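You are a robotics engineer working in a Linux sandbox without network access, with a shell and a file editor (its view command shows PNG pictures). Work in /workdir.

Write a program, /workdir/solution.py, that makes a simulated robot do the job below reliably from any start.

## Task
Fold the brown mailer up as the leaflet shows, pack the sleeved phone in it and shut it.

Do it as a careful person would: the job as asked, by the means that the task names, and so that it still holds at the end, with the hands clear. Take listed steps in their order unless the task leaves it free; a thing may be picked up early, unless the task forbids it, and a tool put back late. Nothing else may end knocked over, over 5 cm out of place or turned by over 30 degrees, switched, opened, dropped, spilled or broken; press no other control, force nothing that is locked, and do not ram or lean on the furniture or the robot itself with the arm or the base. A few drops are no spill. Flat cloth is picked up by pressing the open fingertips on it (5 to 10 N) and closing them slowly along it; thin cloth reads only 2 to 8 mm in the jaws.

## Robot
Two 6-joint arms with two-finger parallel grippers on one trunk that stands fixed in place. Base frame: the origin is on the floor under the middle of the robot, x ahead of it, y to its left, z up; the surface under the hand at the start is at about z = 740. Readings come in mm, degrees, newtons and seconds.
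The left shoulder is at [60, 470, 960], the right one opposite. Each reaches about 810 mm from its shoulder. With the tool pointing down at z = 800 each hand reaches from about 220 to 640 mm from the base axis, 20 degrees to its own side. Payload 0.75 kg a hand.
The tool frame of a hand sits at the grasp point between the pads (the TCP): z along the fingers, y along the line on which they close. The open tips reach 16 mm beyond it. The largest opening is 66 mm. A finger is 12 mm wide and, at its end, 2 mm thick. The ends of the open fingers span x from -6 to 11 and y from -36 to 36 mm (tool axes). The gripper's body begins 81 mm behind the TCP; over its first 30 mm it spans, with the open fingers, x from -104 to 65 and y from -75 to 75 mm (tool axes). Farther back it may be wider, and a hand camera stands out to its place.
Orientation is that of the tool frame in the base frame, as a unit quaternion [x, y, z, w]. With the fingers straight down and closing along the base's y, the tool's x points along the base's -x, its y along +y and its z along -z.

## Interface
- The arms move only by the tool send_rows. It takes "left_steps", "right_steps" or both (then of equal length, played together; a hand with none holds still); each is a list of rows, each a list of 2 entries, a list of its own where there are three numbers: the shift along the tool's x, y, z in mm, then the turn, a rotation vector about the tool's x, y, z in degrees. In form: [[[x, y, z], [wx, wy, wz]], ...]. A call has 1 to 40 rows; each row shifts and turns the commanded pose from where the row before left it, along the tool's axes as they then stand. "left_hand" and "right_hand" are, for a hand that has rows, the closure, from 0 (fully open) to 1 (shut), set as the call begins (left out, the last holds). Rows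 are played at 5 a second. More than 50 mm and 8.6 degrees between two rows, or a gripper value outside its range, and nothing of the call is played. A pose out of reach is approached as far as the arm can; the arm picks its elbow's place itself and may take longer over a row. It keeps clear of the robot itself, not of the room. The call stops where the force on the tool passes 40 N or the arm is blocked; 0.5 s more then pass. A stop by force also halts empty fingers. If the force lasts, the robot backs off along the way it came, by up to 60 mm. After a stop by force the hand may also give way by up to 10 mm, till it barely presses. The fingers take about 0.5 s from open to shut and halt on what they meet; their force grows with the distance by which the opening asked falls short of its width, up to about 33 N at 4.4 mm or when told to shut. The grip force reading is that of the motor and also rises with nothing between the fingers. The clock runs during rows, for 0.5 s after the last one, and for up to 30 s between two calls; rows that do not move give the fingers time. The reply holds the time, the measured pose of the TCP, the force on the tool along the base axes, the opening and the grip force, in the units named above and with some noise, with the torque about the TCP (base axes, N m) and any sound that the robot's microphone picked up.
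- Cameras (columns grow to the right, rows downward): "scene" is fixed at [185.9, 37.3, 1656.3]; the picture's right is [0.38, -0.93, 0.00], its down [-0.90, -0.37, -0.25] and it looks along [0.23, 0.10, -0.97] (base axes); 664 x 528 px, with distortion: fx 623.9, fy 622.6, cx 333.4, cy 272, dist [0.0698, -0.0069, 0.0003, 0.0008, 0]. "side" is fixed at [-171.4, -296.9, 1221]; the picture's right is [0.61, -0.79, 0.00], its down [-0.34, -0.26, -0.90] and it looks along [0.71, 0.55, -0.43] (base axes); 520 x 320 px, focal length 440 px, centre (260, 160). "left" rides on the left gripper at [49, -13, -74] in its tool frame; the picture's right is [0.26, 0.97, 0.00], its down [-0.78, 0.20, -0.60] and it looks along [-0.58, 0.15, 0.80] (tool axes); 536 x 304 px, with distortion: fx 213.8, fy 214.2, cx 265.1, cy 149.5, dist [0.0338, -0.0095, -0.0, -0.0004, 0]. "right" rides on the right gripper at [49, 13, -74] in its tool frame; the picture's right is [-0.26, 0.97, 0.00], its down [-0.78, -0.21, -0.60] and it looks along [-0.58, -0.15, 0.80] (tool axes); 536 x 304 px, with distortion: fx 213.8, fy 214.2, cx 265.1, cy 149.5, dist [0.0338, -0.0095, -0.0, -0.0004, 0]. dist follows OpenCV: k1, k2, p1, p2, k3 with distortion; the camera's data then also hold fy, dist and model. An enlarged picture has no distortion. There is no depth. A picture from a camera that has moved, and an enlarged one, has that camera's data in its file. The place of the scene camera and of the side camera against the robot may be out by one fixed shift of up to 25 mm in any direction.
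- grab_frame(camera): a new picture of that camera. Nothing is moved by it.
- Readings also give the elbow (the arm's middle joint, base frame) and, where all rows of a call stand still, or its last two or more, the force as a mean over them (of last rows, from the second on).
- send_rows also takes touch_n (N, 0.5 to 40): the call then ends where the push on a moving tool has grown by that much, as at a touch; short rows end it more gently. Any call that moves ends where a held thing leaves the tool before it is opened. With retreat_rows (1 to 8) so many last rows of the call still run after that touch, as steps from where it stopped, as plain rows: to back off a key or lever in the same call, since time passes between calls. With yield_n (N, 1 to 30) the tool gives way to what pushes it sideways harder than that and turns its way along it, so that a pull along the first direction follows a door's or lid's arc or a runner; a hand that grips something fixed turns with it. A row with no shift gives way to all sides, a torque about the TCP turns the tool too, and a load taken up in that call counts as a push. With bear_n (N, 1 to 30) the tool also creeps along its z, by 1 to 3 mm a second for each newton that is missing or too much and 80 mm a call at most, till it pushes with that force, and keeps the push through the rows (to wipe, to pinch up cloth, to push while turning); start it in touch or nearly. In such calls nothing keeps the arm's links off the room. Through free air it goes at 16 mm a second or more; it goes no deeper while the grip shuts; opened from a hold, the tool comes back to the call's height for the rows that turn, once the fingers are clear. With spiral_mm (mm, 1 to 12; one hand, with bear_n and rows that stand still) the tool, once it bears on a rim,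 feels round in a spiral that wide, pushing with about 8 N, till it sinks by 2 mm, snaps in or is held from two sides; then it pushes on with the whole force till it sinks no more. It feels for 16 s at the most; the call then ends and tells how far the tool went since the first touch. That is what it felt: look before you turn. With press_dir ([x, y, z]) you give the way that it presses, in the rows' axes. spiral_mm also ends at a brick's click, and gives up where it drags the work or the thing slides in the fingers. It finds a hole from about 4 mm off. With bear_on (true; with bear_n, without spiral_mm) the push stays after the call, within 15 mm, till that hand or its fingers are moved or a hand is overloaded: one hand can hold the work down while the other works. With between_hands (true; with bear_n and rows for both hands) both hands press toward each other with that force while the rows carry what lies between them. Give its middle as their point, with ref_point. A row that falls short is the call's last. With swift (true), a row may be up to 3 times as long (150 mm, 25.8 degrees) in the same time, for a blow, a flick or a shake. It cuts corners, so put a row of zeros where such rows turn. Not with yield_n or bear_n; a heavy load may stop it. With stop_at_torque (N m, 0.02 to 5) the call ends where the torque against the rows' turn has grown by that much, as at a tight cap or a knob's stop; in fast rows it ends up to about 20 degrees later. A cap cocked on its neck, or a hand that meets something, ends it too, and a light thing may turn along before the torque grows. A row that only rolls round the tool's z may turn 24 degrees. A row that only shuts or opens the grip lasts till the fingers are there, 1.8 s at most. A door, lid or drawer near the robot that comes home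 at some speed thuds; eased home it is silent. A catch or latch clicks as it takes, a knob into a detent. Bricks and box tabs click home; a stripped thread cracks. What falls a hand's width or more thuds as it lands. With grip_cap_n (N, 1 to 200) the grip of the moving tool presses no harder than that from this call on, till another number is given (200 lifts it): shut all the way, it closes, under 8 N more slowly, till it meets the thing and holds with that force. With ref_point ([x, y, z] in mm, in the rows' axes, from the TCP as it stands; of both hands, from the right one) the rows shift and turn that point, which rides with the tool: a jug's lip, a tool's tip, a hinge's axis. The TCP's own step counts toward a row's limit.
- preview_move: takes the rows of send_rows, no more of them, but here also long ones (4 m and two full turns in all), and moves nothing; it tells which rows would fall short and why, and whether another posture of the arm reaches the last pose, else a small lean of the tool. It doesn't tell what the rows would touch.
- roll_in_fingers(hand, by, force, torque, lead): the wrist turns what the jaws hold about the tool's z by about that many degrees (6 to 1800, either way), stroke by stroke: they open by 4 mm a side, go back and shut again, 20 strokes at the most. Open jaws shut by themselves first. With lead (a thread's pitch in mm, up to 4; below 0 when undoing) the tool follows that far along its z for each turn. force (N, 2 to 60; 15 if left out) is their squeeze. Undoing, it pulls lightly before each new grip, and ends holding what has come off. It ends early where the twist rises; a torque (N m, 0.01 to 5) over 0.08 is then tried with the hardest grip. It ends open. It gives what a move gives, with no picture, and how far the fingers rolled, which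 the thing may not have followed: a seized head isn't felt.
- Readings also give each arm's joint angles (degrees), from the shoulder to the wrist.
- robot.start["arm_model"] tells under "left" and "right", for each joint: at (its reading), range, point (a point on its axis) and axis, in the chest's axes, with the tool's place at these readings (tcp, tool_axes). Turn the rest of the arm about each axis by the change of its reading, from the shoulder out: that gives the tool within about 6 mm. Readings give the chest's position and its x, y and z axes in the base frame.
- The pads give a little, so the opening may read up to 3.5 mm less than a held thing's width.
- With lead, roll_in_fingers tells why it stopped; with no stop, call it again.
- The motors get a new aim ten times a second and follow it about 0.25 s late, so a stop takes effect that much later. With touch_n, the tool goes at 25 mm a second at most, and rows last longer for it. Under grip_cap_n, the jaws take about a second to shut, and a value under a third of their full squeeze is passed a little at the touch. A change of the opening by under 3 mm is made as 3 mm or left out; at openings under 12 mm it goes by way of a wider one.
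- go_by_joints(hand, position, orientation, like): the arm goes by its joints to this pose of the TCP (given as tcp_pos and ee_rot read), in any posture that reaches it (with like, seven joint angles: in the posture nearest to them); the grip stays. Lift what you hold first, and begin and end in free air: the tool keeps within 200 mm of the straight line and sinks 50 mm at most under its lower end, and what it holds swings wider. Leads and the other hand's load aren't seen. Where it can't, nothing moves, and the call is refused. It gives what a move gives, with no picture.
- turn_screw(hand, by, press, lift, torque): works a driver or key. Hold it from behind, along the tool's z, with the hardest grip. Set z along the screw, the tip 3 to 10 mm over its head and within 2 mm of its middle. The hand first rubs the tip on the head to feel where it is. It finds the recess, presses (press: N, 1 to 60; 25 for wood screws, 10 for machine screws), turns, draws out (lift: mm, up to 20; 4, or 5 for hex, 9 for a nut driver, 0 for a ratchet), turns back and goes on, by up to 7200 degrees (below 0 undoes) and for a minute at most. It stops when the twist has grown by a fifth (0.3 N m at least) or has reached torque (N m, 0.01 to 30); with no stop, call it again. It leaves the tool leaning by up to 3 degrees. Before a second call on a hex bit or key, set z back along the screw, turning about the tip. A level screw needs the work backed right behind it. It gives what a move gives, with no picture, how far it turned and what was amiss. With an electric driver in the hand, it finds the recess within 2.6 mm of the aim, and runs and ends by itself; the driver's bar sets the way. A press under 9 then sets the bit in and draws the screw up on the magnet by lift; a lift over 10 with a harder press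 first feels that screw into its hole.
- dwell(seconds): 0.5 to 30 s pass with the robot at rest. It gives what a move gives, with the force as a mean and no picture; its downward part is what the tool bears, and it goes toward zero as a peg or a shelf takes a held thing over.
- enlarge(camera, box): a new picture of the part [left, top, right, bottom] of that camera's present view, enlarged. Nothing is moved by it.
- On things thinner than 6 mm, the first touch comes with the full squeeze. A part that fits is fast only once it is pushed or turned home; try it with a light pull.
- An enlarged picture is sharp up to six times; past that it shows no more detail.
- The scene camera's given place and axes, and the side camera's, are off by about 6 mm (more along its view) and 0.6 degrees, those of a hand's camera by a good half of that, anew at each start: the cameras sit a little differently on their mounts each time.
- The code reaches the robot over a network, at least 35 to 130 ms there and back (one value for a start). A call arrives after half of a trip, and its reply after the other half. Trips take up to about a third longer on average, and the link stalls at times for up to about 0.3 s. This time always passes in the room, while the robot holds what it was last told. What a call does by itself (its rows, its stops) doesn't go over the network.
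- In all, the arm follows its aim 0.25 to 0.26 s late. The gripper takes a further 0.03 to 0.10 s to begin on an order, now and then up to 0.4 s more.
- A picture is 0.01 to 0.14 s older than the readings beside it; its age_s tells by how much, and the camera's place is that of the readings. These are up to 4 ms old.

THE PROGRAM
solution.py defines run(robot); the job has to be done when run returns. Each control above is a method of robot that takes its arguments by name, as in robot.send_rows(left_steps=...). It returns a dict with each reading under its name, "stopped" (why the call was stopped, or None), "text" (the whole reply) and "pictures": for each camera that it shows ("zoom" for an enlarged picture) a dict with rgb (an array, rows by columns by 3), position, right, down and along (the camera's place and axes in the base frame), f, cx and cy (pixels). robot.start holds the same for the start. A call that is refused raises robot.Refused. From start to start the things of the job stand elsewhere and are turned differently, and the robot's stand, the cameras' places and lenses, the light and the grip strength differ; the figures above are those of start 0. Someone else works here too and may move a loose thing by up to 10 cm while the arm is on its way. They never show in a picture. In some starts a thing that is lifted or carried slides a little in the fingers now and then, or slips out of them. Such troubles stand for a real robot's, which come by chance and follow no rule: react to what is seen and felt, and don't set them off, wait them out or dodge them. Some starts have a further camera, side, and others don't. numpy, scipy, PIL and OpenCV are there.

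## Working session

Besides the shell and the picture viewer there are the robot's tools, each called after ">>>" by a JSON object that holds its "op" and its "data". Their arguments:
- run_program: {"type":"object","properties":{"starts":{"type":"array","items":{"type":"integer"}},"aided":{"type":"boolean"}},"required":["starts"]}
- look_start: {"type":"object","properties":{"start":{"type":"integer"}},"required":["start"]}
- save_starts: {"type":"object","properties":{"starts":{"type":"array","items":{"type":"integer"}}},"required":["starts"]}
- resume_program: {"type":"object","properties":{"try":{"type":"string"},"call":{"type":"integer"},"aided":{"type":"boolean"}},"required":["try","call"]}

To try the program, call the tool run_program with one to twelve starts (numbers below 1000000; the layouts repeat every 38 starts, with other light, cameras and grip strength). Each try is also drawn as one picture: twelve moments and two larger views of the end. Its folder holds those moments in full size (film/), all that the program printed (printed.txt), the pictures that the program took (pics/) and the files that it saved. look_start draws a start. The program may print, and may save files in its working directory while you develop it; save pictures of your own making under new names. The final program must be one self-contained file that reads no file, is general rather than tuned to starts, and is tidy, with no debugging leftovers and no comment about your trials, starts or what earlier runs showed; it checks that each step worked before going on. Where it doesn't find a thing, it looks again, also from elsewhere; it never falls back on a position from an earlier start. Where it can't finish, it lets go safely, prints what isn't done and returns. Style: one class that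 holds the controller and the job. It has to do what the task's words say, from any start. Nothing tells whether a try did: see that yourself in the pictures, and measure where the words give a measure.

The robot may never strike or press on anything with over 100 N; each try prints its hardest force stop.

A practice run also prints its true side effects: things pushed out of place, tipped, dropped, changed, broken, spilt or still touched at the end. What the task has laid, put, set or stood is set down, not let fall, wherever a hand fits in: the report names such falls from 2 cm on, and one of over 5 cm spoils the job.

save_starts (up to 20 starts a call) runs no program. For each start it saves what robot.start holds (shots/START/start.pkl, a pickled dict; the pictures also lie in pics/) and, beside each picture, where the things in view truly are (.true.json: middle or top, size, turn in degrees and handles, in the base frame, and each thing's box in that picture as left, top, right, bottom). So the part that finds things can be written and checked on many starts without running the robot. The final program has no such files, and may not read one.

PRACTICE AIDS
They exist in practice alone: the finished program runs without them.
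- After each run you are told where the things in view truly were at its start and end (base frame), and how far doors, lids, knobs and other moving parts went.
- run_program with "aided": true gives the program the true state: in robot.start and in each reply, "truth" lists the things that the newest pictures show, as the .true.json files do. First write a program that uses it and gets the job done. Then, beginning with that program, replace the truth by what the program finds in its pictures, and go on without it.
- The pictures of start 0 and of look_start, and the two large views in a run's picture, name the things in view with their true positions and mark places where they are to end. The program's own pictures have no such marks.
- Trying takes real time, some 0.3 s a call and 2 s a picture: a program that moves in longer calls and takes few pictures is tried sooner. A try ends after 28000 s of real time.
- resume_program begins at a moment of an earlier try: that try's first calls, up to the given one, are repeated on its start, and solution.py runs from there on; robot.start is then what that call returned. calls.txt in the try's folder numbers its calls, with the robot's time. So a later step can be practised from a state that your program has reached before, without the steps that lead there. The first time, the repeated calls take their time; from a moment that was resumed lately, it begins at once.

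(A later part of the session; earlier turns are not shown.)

```bash
cd /workdir; cat src/e_ops.py
```

```text
    # ------------------------------------------------------------ handling the mailer

    def at(self, position, axes, point=TIP):
        """Tool pose from a position and axes in the mailer's frame."""
        return self.box @ place(position, axes, point)

    def along(self, vector):
        return self.box[:3, :3] @ np.asarray(vector, float)

    def hold(self, hand, x, y, axes, opening=OPEN, force=14, up=50, z=CARD):
        """Hold the card down with both fingertips."""
        corners = [np.array([u, v * (opening / 2 + 2), 16]) for u in (-2.5, 9.5) for v in (-1, 1)]
        low = min((axes @ corner)[2] for corner in corners)
        self.contact[hand] = np.mean([corner for corner in corners if (axes @ corner)[2] < low + .1], axis=0)
        target = self.at((x, y, z), axes, self.contact[hand])
        self.enter(hand, pose((0, 0, up)) @ target, opening)
        self.press(hand, target, force)

    def hold_side(self, hand, force=14):
        """Hold the mailer down by the side flap next to a hand, be it flat or latched."""
        s = -SIDE[hand]
        x, z = (88, 47.6) if f'{hand} outer' in self.fixed else (112, CARD)
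        self.hold(hand, s * x, 0, aim(90 + s * 90, 45), 40, force, z=z)

    def keep_clear(self, poses, angles):
        """Poses of the mailer, shifted to keep its raised parts off the robot's stand and all of it off the
        leaflet. Where it is too narrow between the two, they are taken to a lane farther left."""
        def limits(box):
            x, y, z = apply(box, outline).T
            most = (np.interp(y, ACROSS, self.far) + .5 * (z - TABLE) - x).min() - 10
            return (STAND[0] - 4 - x[z > TABLE + 20]).max(initial=-200), most

        def aside(lane):
            return [pose((0, max(0, lane - box[1, 3]), 0)) @ box for box in poses]

        def cost(lane):
            return lane + 20 * max(0, *(least - most for least, most in map(limits, aside(lane))))

        outline = carried(frame_stack(np.eye(4), angles)[RIM_PANEL], RIM_POINT)
        poses = aside(min(range(LANE, round(min(LANE, *(box[1, 3] for box in poses))) - 11, -10), key=cost))
        return [pose((max(least, min(0, most)), 0, 0)) @ box for box, (least, most) in zip(poses, map(limits, poses))]

    def route(self, goal):
        """Poses that turn the mailer about its middle on its way to a goal."""
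        middle = pose(BLANK_MIDDLE)
        poses = self.keep_clear([p @ inv(middle) for p in between(self.box @ middle, goal @ middle)], self.angle)
        return [self.box] + [p for a, b in zip([self.box] + poses, poses + [goal]) if not near(a, b, 1, .2)
                             for p in between(a, b, 12, 4)[1:]]

    def finger_track(self, hand, spot, route):
        """Tool poses that keep the fingertips on a spot of the blank along a route, and the room they leave."""
        def track(lean, boxes):
            places = [(apply(box, spot), wrap(yaw_of(box) - yaw_of(route[len(route) // 2]))) for box in boxes]
            return [place(position, upright(hand, position, heading, lean)) for position, heading in places]

        probes = [route[i] for i in np.linspace(0, len(route) - 1, 4).astype(int)]
        rooms = {lean: min(12, self.room(hand, track(lean, probes))) for lean in (8, 16, 26, 36)}
        lean = max(rooms, key=rooms.get)
        return (lambda: track(lean, route)), rooms[lean]

    def slide_blank(self, goal):
        """Drag the flat blank with both hands toward a goal, as far as one hold allows."""
        def usable(hand, route):
            return [spot for spot in spots if min(apply(box, spot)[0] for box in route) > self.edge + 20
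                    and self.finger_track(hand, spot, route)[1] > 5]

        def drag(holds):
            self.drag({hand: self.finger_track(hand, spot, route)[0]() for hand, spot in holds})

        inside = cv2.erode(np.uint8(BLANK > 0), np.ones((57, 57), np.uint8), borderValue=0)
        spots = [(x, y, CARD) for x in range(-168, 169, 28) for y in range(-84, 226, 28)
                 if inside[2 * (y + BLANK_CORNER[1]), 2 * (x + BLANK_CORNER[0])]]
        whole, turn = self.route(goal), abs(wrap(yaw_of(goal) - yaw_of(self.box)))
        for part in np.array([1, .7, .4, .2]) * min(1, 75 / max(1, turn)):
            route = whole[:max(2, round(part * len(whole)))]
            middle = route[len(route) // 2]
            pairs = [(apply(middle, pair[0]) - apply(middle, pair[1]), pair)
                     for pair in itertools.product(*(usable(hand, route) for hand in HANDS))]
            pairs = [(min(gap[1], 280) - .5 * abs(gap[0]), pair) for gap, pair in pairs if gap[1] > 200]
            if pairs:
                return drag(zip(HANDS, max(pairs)[1]))
        route = self.route(pose(apply(goal, BLANK_MIDDLE) - apply(self.box, BLANK_MIDDLE)) @ self.box)
        choices = [(norm(spot - BLANK_MIDDLE), (hand, spot)) for hand in HANDS for spot in usable(hand, route)]
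        if not choices:
            raise Trouble('the blank is out of reach')
        drag([min(choices)[1]])

    def tow(self, route):
        """Drag the mailer along a route with a hand on each of its side flaps."""
        tracks = {}
        for hand in HANDS:
            s = -SIDE[hand]
            spot = (s * 88, -6, 52) if f'{hand} outer' in self.fixed else (s * 112, -6, 7)
            tracks[hand] = max(([box @ place(spot, aim(90 + s * turn, 44)) for box in route] for turn in (90, 110, 130)),
                               key=lambda track: min(4, self.room(hand, track)))
        self.drag(tracks, 9, 0)

    def drag(self, tracks, force=7, opening=12):
        """Press on the mailer and slide it, each hand along its track, to the end or till a fingertip drops off."""
        for hand, track in tracks.items():
            self.contact[hand] = TIP
            self.enter(hand, pose((0, 0, 30)) @ track[0], opening, out=50, up=60)
            self.press(hand, track[0], force)
        for first in range(0, len(track) - 1, 6):
            commands, heights = {}, {hand: apply(self.where(hand), TIP)[2] for hand in tracks}
            for hand, track in tracks.items():
                lift = pose((0, 0, heights[hand] - apply(track[first], TIP)[2]))
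                poses = [lift @ target for target in track[first:first + 7]]
                moves = np.diff([p[:3, 3] for p in poses], axis=0)
                forces = [force * (.6 * move / max(1, norm(move)) - (0, 0, 1)) for move in moves]
                path = [self.solve(hand, p) for p in poses[1:]]
                commands[hand] = self.commands(hand, path + path[-1:], forces + forces[-1:])
            self.send(commands)
            if any(apply(self.where(hand), TIP)[2] < heights[hand] - 2 for hand in tracks):
                break
        self.dbg('dragged', 'left')
        self.dbg('dragged', 'right')
        for hand in tracks:
            self.gate[hand] = pose((0, 50 * SIDE[hand], 90)) @ self.wanted(hand)
            self.leave(hand, up=25)

    def flap_tool(self, crease, inward, roll):
        """For a flap on a crease: a function from (inward distance, height, dip, finger point) to a tool
        pose with the jaws across the crease, and the sign of the outer finger."""
        axis = np.array([cos(inward), sin(inward), 0])
        outer = -np.sign(aim(inward, 90, roll)[:, 1] @ axis)
        return (lambda a, z, dip, point: self.at(np.array([*crease, z]) + a * axis, aim(inward, dip, roll), point)), outer

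    def pry(self, hand, crease, inward, roll, reach):
        """Pinch a flat flap between its edge and a fingertip behind its crease, and tip it up off the table.
        The hand first rocks from one fingertip to the other, to feel how it has both of them down."""
        def tilt(angle):
            return place(pivot, tool(0, 0, 90 + angle, TIP)[:3, :3], self.contact[hand])

        def heights():
            return apply(self.where(hand), [fingertip(finger, opening) for finger in (-outer, outer)])[:, 2]

        tool, outer = self.flap_tool(crease, inward, roll)
        opening = reach + 11
        self.contact[hand] = fingertip(-outer, opening)
        start = tool(4, CARD, 91, self.contact[hand])
        self.enter(hand, pose((0, 0, 30)) @ start, opening, out=60)
        self.press(hand, start, 16)
        self.dbg('pressed', hand)
        pivot, inner_height = apply(self.wanted(hand), self.contact[hand]), heights()[0]
        self.follow(hand, [tilt(a) for a in steps(1, -8, 1.5)])
        touch_heights, level = (inner_height, heights()[1]), -8
        for _ in range(2):
            level -= math.degrees((np.diff(heights() - touch_heights)[0] + .2) / opening)
            self.glide(hand, tilt(level), 2, 1)
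        self.stay(hand, 9, force=self.along((3 * cos(inward), 3 * sin(inward), -20)), grip=reach - 12, grip_cap_n=10.5)
        self.dbg('pinched', hand)
        width = self.reply[hand + '_opening']
        if width < reach - 8:
            raise Trouble('the fingers missed the edge of the flap')
        self.contact[hand] = fingertip(-outer, width)
        self.follow(hand, [tilt(a) for a in steps(level, level + 3, .3)])
        self.dbg('lifted', hand)
        last = level + 3
        for angle, seconds in ((23, 4), (31, 9)):
            ahead = [a for a in steps(last, angle + level, 1) if self.room(hand, [tilt(a)]) > 1]
            if ahead and self.reply[hand + '_gripper_force'] > 3:
                self.follow(hand, [tilt(a) for a in ahead])
                self.dbg('lifted', hand)
                self.wait(seconds)
                last = ahead[-1]
        self.dbg('held', hand)
        self.follow(hand, [tilt(a) for a in steps(last, last / 2, 2)])
        self.goal[hand] = self.joints(hand)
        self.stay(hand, 3, force=(0, 0, -2))
        self.stay(hand, 3, force=(0, 0, 3), grip=opening, grip_cap_n=200)
        self.force[hand] = np.zeros(3)
        self.shift(hand, -40 * self.wanted(hand)[:3, 2], 10)
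        self.leave(hand)

    def bend(self, hand, poses, forces, calls, **options):
        """Follow poses against a load, in several calls, and make up for the arm's give after each."""
        extra = np.zeros(3)
        for part in np.array_split(np.arange(len(poses)), calls):
            self.follow(hand, [pose(extra) @ poses[i] for i in part], [forces[i] for i in part], **options)
            point = self.contact[hand]
            extra = np.clip(extra + .7 * (apply(poses[part[-1]], point) - apply(self.where(hand), point)), -10, 10)
            self.dbg('bend', hand)
        return extra

    def raise_flap(self, hand, crease, inward, axes, edge, first, last, force, opening=30, overlap=7, further=None):
        """Get a finger behind the edge of a flap and carry the flap round its crease."""
        way = np.array([cos(inward), sin(inward), 0])
        outer = -np.sign(axes[:, 1] @ (way + (0, 0, 1)))
        dip = math.degrees(math.atan2(-outer * axes[:, 1] @ way, -outer * axes[2, 1]))
        self.contact[hand] = point = fingertip(outer, opening)

        def at(angle):
            slope = max(angle, dip)
            a, z = edge(angle) - MID * np.array([sin(angle), cos(angle)])
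            tip = min(overlap, (z - 4.5) / sin(dip))
            return self.at(np.array([*crease, z - tip * sin(slope)]) + (a + tip * cos(slope)) * way, axes, point)

        start, axis = at(first), self.along(way)
        size = max(3, 250 / norm(edge(0)))
        self.enter(hand, pose(-40 * axis + (0, 0, 15 + overlap)) @ start, opening, out=30)
        self.glide(hand, pose(-40 * axis + (0, 0, 7)) @ start, 8)
        way_in = line(self.wanted(hand), start, 4, 1)
        self.bend(hand, way_in, [np.zeros(3)] * len(way_in), 3, touch_n=20)
        self.dbg('under', hand)
        angles = steps(first, last, size)
        forces = [force * min(1, (a - first) / 12) * (sin(a) * axis + (0, 0, cos(a))) for a in angles]
        extra = self.bend(hand, [at(a) for a in angles], forces, 4)
        self.follow(hand, [pose(extra) @ at(last)])
        self.dbg('there', hand)
        way_back = further() if further else []
        self.wait(12)
        self.dbg('held', hand)
        self.stay(hand, 3, force=(0, 0, 0))
        for target in way_back + [at(last)]:
            self.glide(hand, target, 8, 3)
        angles = steps(last, max(first, .5 * last), size)
        self.follow(hand, [at(a) for a in angles], [np.zeros(3)] * len(angles))
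        self.shift(hand, -15 * axis + (0, 0, 10))
        self.dbg('off', hand)
        self.shift(hand, (0, 0, 15 + overlap))
        self.gate[hand] = pose((0, 60 * SIDE[hand], 60)) @ self.wanted(hand)
        self.leave(hand)

    def grip_track(self, hand, spot, azimuth, route):
        """Tool poses that hold a thing by a wall, at a spot in its frame, along a route, and the room they leave."""
        def tool(thing, heading, lean):
            position = apply(thing, spot)
            return place(position, upright(hand, position, yaw_of(thing) + heading, lean))

        tracks = [[tool(thing, azimuth + turn, lean) for thing in route] for lean in (0, 6, 12) for turn in (0, 180)]
        return max(((track, min(12, self.room(hand, track))) for track in tracks), key=lambda way: way[1])

    def carry(self, hand, track, squeeze=15, opening=30):
        """Take a thing by a wall and slide it along a track."""
        self.enter(hand, pose((0, 0, 50)) @ track[0], opening, out=60, up=50)
        self.glide(hand, track[0], 10)
        self.stay(hand, 7, grip=0, grip_cap_n=squeeze)
        self.dbg('gripped', hand)
        self.follow(hand, track)
        self.stay(hand, 4, grip=opening - 6, grip_cap_n=200)
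        self.shift(hand, (0, 0, 50), 12)
        self.gate[hand] = pose((0, 80 * SIDE[hand], 50)) @ self.wanted(hand)
        self.leave(hand)

    def frame(self, name, **angles):
        """The frame of a panel, with some creases at other angles than they now have."""
        return panel_frames(self.box, {**self.angle, **angles})[name]

    def push_round(self, hand, name, spot, axes, last, force, finger=0, opening=0):
        """Push a flap round its crease, past where it is to stand, and let it spring back."""
        def at(angle):
            return touching(self.frame(name, **{name: angle}), spot, self.box[:3, :3] @ axes(angle), finger, opening)

        first = self.angle[name]
        start = at(first - 17)
        self.contact[hand] = fingertip(finger, opening)
        self.enter(hand, pose(-45 * start[:3, 2]) @ start, 2 * opening, out=60, up=50)
        self.glide(hand, start, 10, touch_n=20)
        self.stay(hand, 3, grip=opening)
        angles = steps(first - 17, last, 6)
        forces = [force * np.clip((a - first) / 30, 0, 1) * self.frame(name, **{name: a})[:3, 2] for a in angles]
        extra = self.bend(hand, [at(a) for a in angles], forces, 4)
        self.follow(hand, [pose(extra) @ at(last)])
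        self.wait(10)
        self.dbg('held', hand)
        angles = steps(last, .47 * last, 6)
        self.follow(hand, [at(a) for a in angles], [np.zeros(3)] * len(angles))
        self.shift(hand, -45 * self.wanted(hand)[:3, 2])
        self.dbg('off', hand)
        self.gate[hand] = pose((0, 60 * SIDE[hand], 50)) @ self.wanted(hand)
        self.leave(hand)

    def fold_front_ear(self, hand):
        """Straddle the ear and push it low down, so that the wall is not tipped in and the ear does not dig in."""
        s = -SIDE[hand]
        axes = lambda a: leaning(s * np.interp(a, (10, 80), (0, 8)), np.interp(a, (50, 120), (-6, 0)),
                                 -90 - s * np.interp(a, (-90, -40, 10, 80), (150, 90, 90, 0)))
        self.push_round(hand, f'{hand} front ear', (s * 128, -65, 0), axes, 147, 2, s, 24)

    def fold_back_ear(self, hand):
        s = -SIDE[hand]
        axes = lambda a: leaning(s * 44, np.interp(a, (100, 150), (0, -10)), -90)
        self.push_round(hand, f'{hand} back ear', (s * 128, 70, 0), axes, 148, 2)

    def lid_edge(self, back):
        return span((45, 104.5, 39), (back, self.angle['lid'], self.angle['tuck']))

    def raise_back(self, hand, force):
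        """Carry the back wall over by the edge of the lid, then bear on the wall itself."""
        axes = aim(-5, 58)

        def bear():
            stops = [touching(self.frame(name, back=136), (-10, y, 0), self.box[:3, :3] @ axes) for name, y in (('lid', 170), ('back', 93))]
            for stop in stops:
                way = line(self.wanted(hand), stop, 6, 1)
                self.bend(hand, way, [np.array([0, 0, -2.])] * len(way), 3)
            self.goal[hand] = self.joints(hand)
            self.stay(hand, 5, force=force * self.along((0, -.35, -.94)))
            self.dbg('borne', hand)
            return stops[::-1]

        self.raise_flap(hand, (-10, 54), -90, axes, self.lid_edge, self.angle['back'], 134, 1.5, 0, 22, bear)

    def raise_side(self, hand):
        """Carry a side flap up against the ears and over, and set its top crease under the back of a finger."""
        s = -SIDE[hand]
        _, top, inner = loose = [self.angle[f'{hand} {name}'] for name in ('outer', 'top', 'inner')]
        shapes = np.array([loose, (90, top + 8, inner + 6), (90, max(60, top + 9), max(45, inner + 7))])
        totals = shapes.sum(1)
        edge = lambda total: span((45, 6.9, 42.2), [np.interp(total, totals, crease) for crease in shapes.T])
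        axes = lambda lean: leaning(s * lean, 0, -90 + s * 10)

        def bear():
            self.contact[hand] = point = np.array([3.5, -np.sign(axes(52)[2, 1]) * 25.4, -6])
            way = line(self.wanted(hand), self.at((s * 86.5, -14, 49), axes(52), point), 3, 2)
            self.bend(hand, way, [self.along((-s * 2, 0, -8))] * len(way), 2)
            self.goal[hand] = self.joints(hand)
            self.stay(hand, 5, force=self.along((-s * 4, 0, -23)))
            self.dbg('borne', hand)
            return []

        self.raise_flap(hand, (s * 93.2, -14), 90 + s * 90, axes(42), edge, totals[0], totals[2], 3.5, overlap=16, further=bear)

    def roll_over(self, hand):
        """Roll the top of a side flap over the ears, till the double wall stands between the fingers."""
        s = -SIDE[hand]
        inward = self.along((-s, 0, 0))
        inner = np.sign(leaning(0, 0, -90)[0, 1] * -s)
        loose = np.array([self.angle[f'{hand} {name}'] for name in ('outer', 'top', 'inner')])
        first = min(200, loose.sum())
        shapes = np.array([loose, np.minimum(90, loose + (205 - first) * np.array([.45, .4, .15])), (90, 90, 52), (90, 90, 90)])
        shape = lambda total: [np.interp(total, (first, 205, 232, 270), crease) for crease in shapes.T]

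        def touch(total):
            return span((45, 6.9, np.interp(total, (215, 245), (24, 36))), shape(total)) - MID * np.array([sin(total), cos(total)])

        def at(total, lean=22, opening=48):
            a, z = touch(total)
            return self.at((s * (93.2 - a), -8, z), leaning(s * lean, -7, -90), fingertip(inner, opening))

        self.contact[hand] = fingertip(inner, 48)
        self.enter(hand, pose(-22 * inward + (0, 0, 30)) @ at(first), 48, out=30, up=40)
        self.glide(hand, pose(22 * (-sin(first) * inward - (0, 0, cos(first)))) @ at(first), 8)
        self.glide(hand, at(first), 6)
        angles = steps(first, 205, 6)
        forces = [4 * min(1, 1.3 * (a - first) / (205 - first)) * (sin(a) * inward + (0, 0, cos(a))) for a in angles]
        self.bend(hand, [at(a) for a in angles], forces, 3)
        for total, lean, down in ((205, 20, 4), (218, 16, 4), (232, 10, 4), (245, 0, 3)):
            a, z = touch(total)
            opening = max((a - wall[0] + MID) * cos(lean) + (z - wall[1]) * sin(lean)
                          for wall in (span((r,), shape(total)[:1]) for r in (z - 28 * sin(lean), 45)))
            self.force[hand] = (90 - shapes[1, 0]) / 8 * inward - (0, 0, down)
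            self.glide(hand, at(total, lean, opening), 3, 2, grip=opening + 2)
            self.dbg(f'roll {total}', hand)

    def astride(self, hand, lean=0, z=15):
        """Tool pose with a side wall between the fingers."""
        s = -SIDE[hand]
        return self.at((s * (90.5 - .2 * abs(lean)), -8, z), leaning(s * lean, -7, -90))

    def pinch_wall(self, hand):
        """Pinch a double wall. Its tabs rub over the base, so the hand rocks to lift the inner wall along;
        once they are over their slots, the fingers ease off and stroke the wall down."""
        self.contact[hand] = TIP
        self.force[hand] = np.zeros(3)
        for squeeze in (15, 18, 22, 28):
            self.glide(hand, self.astride(hand, -5, 14), 2, 2, grip=0, grip_cap_n=8)
            self.dbg('leant', hand)
            self.stay(hand, 5, grip=0, grip_cap_n=squeeze)
            self.dbg('pinched', hand)
            self.glide(hand, self.astride(hand, 6, 16), 1, 1)
            self.dbg('rocked', hand)
            if self.reply[hand + '_opening'] < 11.5:
                break
        else:
            raise Trouble('the double wall did not close')
        self.glide(hand, self.astride(hand, -3), 1, 1, grip=0, grip_cap_n=16)
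        self.dbg('back', hand)
        for squeeze in (12, 9):
            self.stay(hand, 10, force=(0, 0, -18), grip=0, grip_cap_n=squeeze)
            self.dbg('pulled', hand)
        self.goal[hand] = self.joints(hand)
        self.stay(hand, 4, force=(0, 0, 0), grip=26, grip_cap_n=200)
        self.dbg('opened', hand)
        self.shift(hand, (0, 0, 58), 12)

    def seat_tabs(self, hand):
        """Press the top of a double wall flat, and along it till both of its tabs have clicked."""
        s = -SIDE[hand]
        for y in (-4, 16, -26):
            top = self.at((s * 86.7, y, 49), leaning(s * 2, -14 - .3 * max(y, 0), -90))
            self.glide(hand, pose((0, 0, 18)) @ top, grip=0)
            self.press(hand, top, 14)
            self.stay(hand, 6, force=(0, 0, -22))
            self.dbg('pressed', hand)
            self.stay(hand, 3, force=(0, 0, 0))
            self.shift(hand, (0, 0, 18), 12)
            self.dbg('seated', hand)
            if self.clicks >= 2:
                break
        self.gate[hand] = pose((0, 80 * SIDE[hand], 60)) @ top
        self.leave(hand)
```

```bash
cd /workdir; cat src/f_lid.py src/g_job.py src/z_tail.py
```

```text
    # ------------------------------------------------------------ packing and shutting

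    def pack(self, hand, phone):
        """Take the phone by its long sides and lay it in the mailer."""
        s = -SIDE[hand]
        grip = place(apply(phone, (0, 0, -2)), aim(s * ((s * yaw_of(phone) + 90) % 180), 90))
        self.contact[hand] = TIP
        self.enter(hand, pose((0, 0, 40)) @ grip, OPEN, out=0, up=60)
        way_down = line(self.wanted(hand), grip, 5, 1)
        self.bend(hand, way_down, [np.zeros(3)] * len(way_down), 3, touch_n=20)
        self.stay(hand, 7, grip=0, grip_cap_n=20)
        self.dbg('gripped', hand)
        if not 49 < self.reply[hand + '_opening'] < 62:
            raise Trouble('the fingers missed the phone')
        self.force[hand] = np.array([0, 0, 2.])
        self.shift(hand, (0, 0, 28), 8, loaded=True)
        self.dbg('lifted', hand)
        at = lambda x, y, z: self.at((x, y, z), leaning(0, -13, 90 + s * 90))
        for stop in (at(s * 190, -22, 44), at(s * 190, -22, 77), at(0, -19, 77), at(0, -17, 56)):
            self.glide(hand, stop, 16, 5, loaded=True)
            if self.reply[hand + '_opening'] < 45:
                raise Trouble('the phone slipped out of the fingers')
        way_down = line(self.wanted(hand), at(0, 2, 20), 4, 1)
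        self.bend(hand, way_down, [self.force[hand]] * len(way_down), 3, loaded=True)
        self.dbg('down', hand)
        self.stay(hand, 3, force=(0, 0, -3), loaded=True)
        self.dbg('set', hand)
        self.stay(hand, 4, force=(0, 0, 0), grip=OPEN, grip_cap_n=200)
        self.dbg('open', hand)
        self.glide(hand, at(0, 0, 36), 5)
        self.glide(hand, at(0, -22, 66), 8)
        self.glide(hand, at(s * 200, -30, 100))
        self.gate[hand] = None
        self.leave(hand)

    def clamp_lid(self, hand):
        """Hold the upright lid by its top and bear down on it, so that the mailer cannot turn."""
        s, lid = -SIDE[hand], self.frame('lid')
        axes = lid[:3, :3] @ rot(-90) @ leaning(s * 35, 0, 90 + s * 90)
        target = place(apply(lid, (-s * 8, 200, MID)), axes)
        self.contact[hand] = TIP
        self.enter(hand, pose(-60 * axes[:, 2]) @ target, 40, out=60, up=30)
        self.glide(hand, target, 10)
        self.stay(hand, 5, grip=0)
        self.goal[hand] = self.joints(hand)
        self.stay(hand, force=(0, 0, -14))

    def unclamp(self, hand):
        self.stay(hand, 3, force=(0, 0, 0))
        self.stay(hand, 4, grip=40)
        self.shift(hand, -60 * self.wanted(hand)[:3, 2], 15)
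        self.leave(hand)

    def fold_wing(self, hand):
        s = -SIDE[hand]
        axes = lambda a: leaning(s * 52, np.interp(a, (0, 90, 160), (12, 0, -12)), -90)
        self.push_round(hand, f'{hand} wing', (s * 109, 168, 0), axes, 158, 4)

    def bend_tuck(self, hand, last):
        """Pinch the end of the tuck flap and turn it about its crease while the lid stands upright."""
        s, first = -SIDE[hand], self.angle['tuck']
        at = lambda angle: self.frame('tuck', tuck=angle) @ place((s * 57, 224, MID), aim(-90 - s * 68, 0, -s * 90))
        self.contact[hand] = TIP
        self.enter(hand, at(first) @ pose((0, 0, -50)), 44, out=60, up=30)
        self.glide(hand, at(first), 10)
        self.stay(hand, 5, grip=0)
        self.dbg('pinched', hand)
        if self.reply[hand + '_opening'] < .8:
            raise Trouble('the fingers missed the tuck flap')
        angles = steps(first, last, 4)
        self.follow(hand, [at(a) for a in angles], [(0, 0, -4)] * len(angles))
        self.wait(12)
        self.dbg('held', hand)
        self.follow(hand, [at(a) for a in steps(last, .6 * last, 5)])
        self.stay(hand, force=(0, 0, 0), grip=16)
        self.shift(hand, -50 * self.wanted(hand)[:3, 2], 12)
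        self.dbg('off', hand)
        self.gate[hand] = pose((0, 60 * SIDE[hand], 40)) @ self.wanted(hand)
        self.leave(hand)

    def lower_lid(self, hand):
        """Bring the lid well down, with its corner between the fingertips."""
        s, first, opening = -SIDE[hand], self.angle['lid'], 18
        heading = 90 + s * 90
        self.contact[hand] = point = fingertip(-np.sign(aim(heading, 90)[1, 1]), opening)

        def at(lid):
            axes = leaning(s * 16, np.interp(lid, (30, 64), (0, -6)), heading)
            return place(apply(self.frame('tuck', lid=lid), (0, 214.5, 2)), self.box[:3, :3] @ axes, point)

        self.enter(hand, pose((0, 0, 30)) @ at(first), opening, out=60, up=20)
        angles = steps(first, 64, 3)
        forces = [self.along((0, -np.interp(a, (10, 35), (2.5, 0)), -np.interp(a, (10, 45), (8, 3)))) for a in angles]
        self.glide(hand, pose((0, 0, -1)) @ at(first), 4)
        self.stay(hand, force=forces[0])
        self.dbg('bend', hand)
        self.bend(hand, [at(a) for a in angles], forces, 5)
        self.wait(10)
        self.dbg('held', hand)
        angles = steps(64, 32, 4)
        self.follow(hand, [at(a) for a in angles], [np.zeros(3)] * len(angles))
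        self.shift(hand, (0, 0, 25))
        self.leave(hand)

    def hold_hinge(self, hand):
        """Bear on the lowered lid next to its hinge."""
        s = -SIDE[hand]
        lid = max(48, self.angle['lid'])
        x, y, z = apply(inv(self.box) @ self.frame('lid', lid=lid), (s * 34, np.interp(self.angle['lid'], (40, 53), (107, 103.5)), 0))
        self.hold(hand, x, y, leaning(s * 47, 0, 90 + s * 90), 0, 5, z=z)
        self.stay(hand, force=self.along((0, -4, -16)))
        self.dbg('backed', hand)

    def tuck_in(self, hand):
        """Straddle the corner of the lid: one finger pushes the tuck flap in, the other the lid down."""
        s, other = -SIDE[hand], OTHER[hand]
        lid, tuck, opening = self.angle['lid'], self.angle['tuck'], 40
        if lid > 66:
            raise Trouble('the lid is too low for its flap to swing in')
        heading = 90 + s * 90
        front = -np.sign(aim(heading, 90)[1, 1])
        axes = lambda lid: self.box[:3, :3] @ leaning(s * 10, -np.interp(lid, (64, 76, 90), (14, 23, 25)), heading)

        def lead(*stages):
            poses, forces = [], []
            for start, end in zip(np.array(stages), np.array(stages[1:])):
                for t in steps(0, 1, 1 / (abs(end - start) / (3, 5)).max()):
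                    a, b = start + (end - start) * t
                    frame = self.frame('tuck', lid=a, tuck=b)
                    poses.append(place(apply(frame, (0, 228.5, -.5)), axes(a), fingertip(front, opening)))
                    forces.append(max(0, b - tuck) * .13 * frame[:3, 2] - (0, 0, 2 * (a > 60)))
            return poses, forces

        poses, forces = lead((lid, tuck - 25), (lid, tuck), (max(lid, 54), tuck + 8))
        self.contact[hand] = fingertip(front, opening)
        self.enter(hand, pose((0, 0, 25)) @ poses[0], opening, out=60, up=30)
        self.glide(hand, poses[0], 8)
        self.bend(hand, poses, forces, 2)
        self.bend(hand, *lead((max(lid, 54), tuck + 8), (max(lid, 59), 90), (63, 107), (72, 105), (76, 100)), 6)
        self.contact[hand] = fingertip(-front, opening)
        on_lid = lambda a, y: place(apply(self.frame('lid', lid=a), (0, y, 0)), axes(a), self.contact[hand])
        poses = [on_lid(76, y) for y in (171, 175, 179, 183)] + [on_lid(a, 183) for a in steps(76, 92, 2)]
        self.bend(hand, poses, [np.array([0, 0, -3.])] * len(poses), 3)
        self.goal[hand] = self.joints(hand)
        self.stay(hand, force=(0, 0, -10))
        self.dbg('pressed', hand)
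        self.leave(other, up=20)
        self.wait(10)
        self.dbg('shut', hand)
        self.leave(hand, up=40)

    # ------------------------------------------------------------ the job

    def attempt(self, what, done, step, look, tries=6):
        """Repeat a step, and look at its result, till it has worked."""
        for number in range(tries):
            if done():
                return
            if number:
                print(f'{what}: once more')
            try:
                step()
            except (Trouble, self.robot.Refused) as trouble:
                print(f'{what}: {trouble}')
                self.withdraw()
            look()
        if not done():
            raise Trouble(f'could not {what}')

    def fold(self, what, creases, least, step, dragged=()):
        """Bend some creases till their angles add up to enough; others may be dragged along."""
        self.attempt(what, lambda: sum(self.angle[name] for name in creases) >= least, step,
                     lambda: self.look(*creases, *dragged))

    def station(self, x, y, mm=14, degrees=5):
        """Bring the mailer to a place where its lid points away from the robot."""
        def step():
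            route, wall = self.route(goal), inv(self.box) @ self.frame('front')
            rightward = wrap(yaw_of(self.box) + 90) > 30 or y < self.box[1, 3] - 20
            for hand in HANDS[::-1] if rightward else HANDS:
                track, room = self.grip_track(hand, apply(wall, (-SIDE[hand] * 30, -78, MID)), 0, route)
                if room > 0 and self.angle['lid'] < 25:
                    self.carry(hand, track)
                    break
            else:
                self.tow(route)
            self.box = goal

        goal, = self.keep_clear([on_table(x, y, -90)], self.angle)
        self.attempt('move the mailer', lambda: near(self.box, goal, mm, degrees), step, self.look)

    def carry_tray(self, goal, avoid):
        """Slide the tray by a side of its rim that is well away from some points."""
        def merit(grip):
            spot = apply(self.tray, grip[0])
            return min(norm(avoid[:, :2] - spot[:2], axis=1).min(), 40) + grip[1] / 6 - .05 * spot[1]

        grips = [((x * 63, y * 93, 5.5), 90 * abs(x)) for x, y in ((1, 0), (-1, 0), (0, 1), (0, -1))]
        self.carry('right', self.grip_track('right', *max(grips, key=merit), between(self.tray, goal))[0], 30, 24)

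    def park_tray(self):
        """Slide the tray aside, out of the way of the flaps."""
        def goal():
            width = apply(self.tray, TRAY)[:, 1].max() - self.tray[1, 3]
            return on_table(np.clip(self.tray[0, 3], 360, 400), min(self.tray[1, 3], -222 - width), yaw_of(self.tray))

        def step():
            self.find_phone()
            if not self.tray_moved:
                self.tray_place = self.tray
            edge = [(x, y, 0) for x in (-28, 0, 28) for y in np.linspace(-63, 63, 9)]
            self.carry_tray(goal(), np.vstack([apply(self.phone, edge), apply(self.box, RIM_POINT)]))
            self.tray_moved = True

        self.find_tray()
        self.tray_place = self.tray
        self.attempt('slide the tray aside', lambda: near(self.tray, goal(), 14, 14), step, self.find_tray)

    def prepare(self):
        """Learn the room and the arms, clear the middle of the table and lay the blank there, its lid to the left."""
        for hand in sorted(HANDS, key=lambda hand: -SIDE[hand] * self.where(hand)[1, 3]):
            self.jump(hand, self.rest_pose(hand))
        self.survey()
        self.find_limits()
        self.park_tray()
        self.find_blank()
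        goal, = self.keep_clear([on_table(345, 18, 0)], {'front': 90})
        self.attempt('lay the blank ready', lambda: near(self.box, goal, 12, 4), lambda: self.slide_blank(goal),
                     self.find_blank, 10)
        self.survey()

    def raise_walls(self):
        """Stand the front and back walls up. The tuck flap is tipped up too, as a handle for the back wall."""
        def front():
            self.hold('left', 0, 0, aim(-90, 45))
            self.raise_flap('right', (-25, -54), 90, aim(90, 48, 90), lambda a: span((45,), (a,)),
                            self.angle['front'], 145, 6.2)
            self.leave('left', 20)

        def back_half():
            self.hold('right', 0, 8, aim(90, 55))
            self.raise_flap('left', (0, 54), -90, aim(-90, 48, -90), self.lid_edge,
                            self.angle['back'], 90, 1.6, overlap=20)
            self.leave('right', 20)

        def back():
            self.station(318, np.clip(self.box[1, 3], 70, LANE), 12, 4)
            self.hold('right', 118, -6, aim(180, 43), 18)
            self.raise_back('left', min(26, next(forces)))
            self.leave('right', 10)

        forces = itertools.count(17, 3)
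        self.fold('lift the front wall', ['front'], 8, lambda: self.pry('right', (-45, -54), 90, 90, 45))
        self.fold('lift the tuck flap', ['tuck'], 8, lambda: self.pry('left', (0, 203.5), -90, -90, 39))
        self.fold('raise the front wall', ['front'], 78, front, ['left front ear', 'right front ear'])
        self.fold('lift the back wall', ['back'], 30, back_half)
        self.fold('raise the back wall', ['back'], 83, back, ['left back ear', 'right back ear'])

    def fold_ears(self):
        def step():
            self.station(368, 15, 16, 6)
            self.hold_side(OTHER[hand])
            push(hand)
            self.leave(OTHER[hand], 10)

        for hand in HANDS[::-1]:
            for end, push in (('back', self.fold_back_ear), ('front', self.fold_front_ear)):
                ear = f'{hand} {end} ear'
                self.angle[ear] = min(self.angle[ear], 0)   # raising a wall only bends its ears outward
                self.fold(f'fold the {ear}', [ear], 72, step)

    def fold_side(self, hand):
        """Stand a side flap up, roll it over the ears and latch its tabs in the base."""
        s, other = -SIDE[hand], OTHER[hand]
        names = [f'{hand} {part}' for part in ('outer', 'top', 'inner')]

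        def lift():
            self.station(350, 20 + s * 20)
            self.pry(hand, (s * 145.1, -8), 90 + s * 90, -s * 90, 42.2)

        def stand():
            self.station(350, 20 + s * 20, 20, 6)
            self.hold(other, -s * 32, -8, leaning(-s * 22, -5, -90), 0)
            self.raise_side(hand)
            self.leave(other, 10)

        def stand_up():
            self.fold(f'lift the {hand} side flap', names, 8, lift)
            self.fold(f'raise the {hand} side wall', names, 85, stand)

        def latch():
            stand_up()
            self.station(350, 20 + s * 20, 20, 6)
            self.hold_side(other)
            if self.angle[names[0]] < 80:
                self.clicks = 0
                self.roll_over(hand)
            else:
                self.enter(hand, self.astride(hand, z=65), 34, out=60, up=30)
                self.glide(hand, self.astride(hand), 8)
            self.pinch_wall(hand)
            self.seat_tabs(hand)
            self.leave(other, 10)

        def press_home():
            self.hold_side(hand, 20)
            self.leave(hand, 10)
            pressed.append(hand)

        stand_up()
        self.attempt(f'latch the {hand} side wall', lambda: self.angle[names[0]] >= 80 and self.clicks >= 2, latch,
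                     lambda: self.look(*names))
        latched, pressed = names + [f'{hand} front ear', f'{hand} back ear'], []
        self.angle.update(dict.fromkeys(latched, 90))
        self.fixed.update(latched)
        self.attempt(f'press the {hand} side wall home', lambda: pressed, press_home, self.look)

    def fold_sides(self):
        for hand in HANDS[::-1]:
            self.fold_side(hand)

    def pack_phone(self):
        def inside():
            return (abs(apply(inv(self.box), self.phone[:3, 3])[:2]) < (30, 28)).all()

        def step():
            self.station(365, -5)
            self.find_phone(170)
            self.pack('right', self.phone @ pose((0, 0, 16)))

        def look():
            self.look()
            self.find_phone()

        self.find_phone()
        self.attempt('pack the phone', inside, step, look)

    def shut_lid(self):
        """Bend the wings and the tuck flap of the lid, and shut it with all three inside."""
        def wing():
            self.station(365, 0, 25, 8)
            self.clamp_lid(OTHER[hand])
            self.fold_wing(hand)
            self.unclamp(OTHER[hand])

        def bend():
            self.station(370, -8, 14, 6)
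            self.bend_tuck('right', next(angles))

        def lower():
            self.station(370, -8, 18, 7)
            self.lower_lid('right')

        def shut():
            self.station(366, -8, 30, 12)
            self.hold_hinge('left')
            self.look('lid')
            self.tuck_in('right')

        angles = itertools.count(94, 4)
        for hand in HANDS:
            self.fold(f'bend the {hand} wing', [f'{hand} wing'], 65, wing)
        self.look('tuck', 'lid')
        self.fold('bend the tuck flap', ['tuck'], 44, bend, ['lid'])
        self.fold('lower the lid', ['lid'], 28, lower)
        self.fold('shut the lid', ['lid'], 86, shut, ['tuck'])

    def return_tray(self):
        """Slide the mailer out of the tray's place, and the tray back."""
        def make_room():
            goal = on_table(self.box[0, 3], clear + 15, yaw_of(self.box))
            self.drag({'left': self.finger_track('left', (0, 0, 47), between(self.box, goal))[0]()}, 10)
            self.box = goal

        def home():
            half_turns = round((yaw_of(self.tray) - yaw_of(self.tray_place)) / 180)
            return self.tray_place @ pose(turn=rot(z=180 * half_turns))

        clear = apply(self.tray_place, TRAY)[:, 1].max() + 140
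        self.attempt('slide the mailer aside', lambda: self.box[1, 3] > clear, make_room, self.look)
        self.find_tray()
        self.attempt('slide the tray back', lambda: near(self.tray, home(), 14, 14),
                     lambda: self.carry_tray(home(), self.box[None, :3, 3]), self.find_tray)

    def run(self):
        stages = {'make room for the work': self.prepare,
                  'raise the front and back walls': self.raise_walls,
                  'fold the ears in': self.fold_ears,
                  'latch the side walls': self.fold_sides,
                  'pack the phone': self.pack_phone,
                  'shut the lid': self.shut_lid,
                  'put the tray back': self.return_tray}
        try:
            for what, stage in list(stages.items()):
                stage()
                del stages[what]
            print('The phone is packed and the mailer is shut.')
        except (Trouble, self.robot.Refused) as trouble:
            self.withdraw()
            print(f'Gave up: {trouble}. Not done: {", ".join(stages)}.')


def run(robot):
    MailerJob(robot).run()
```

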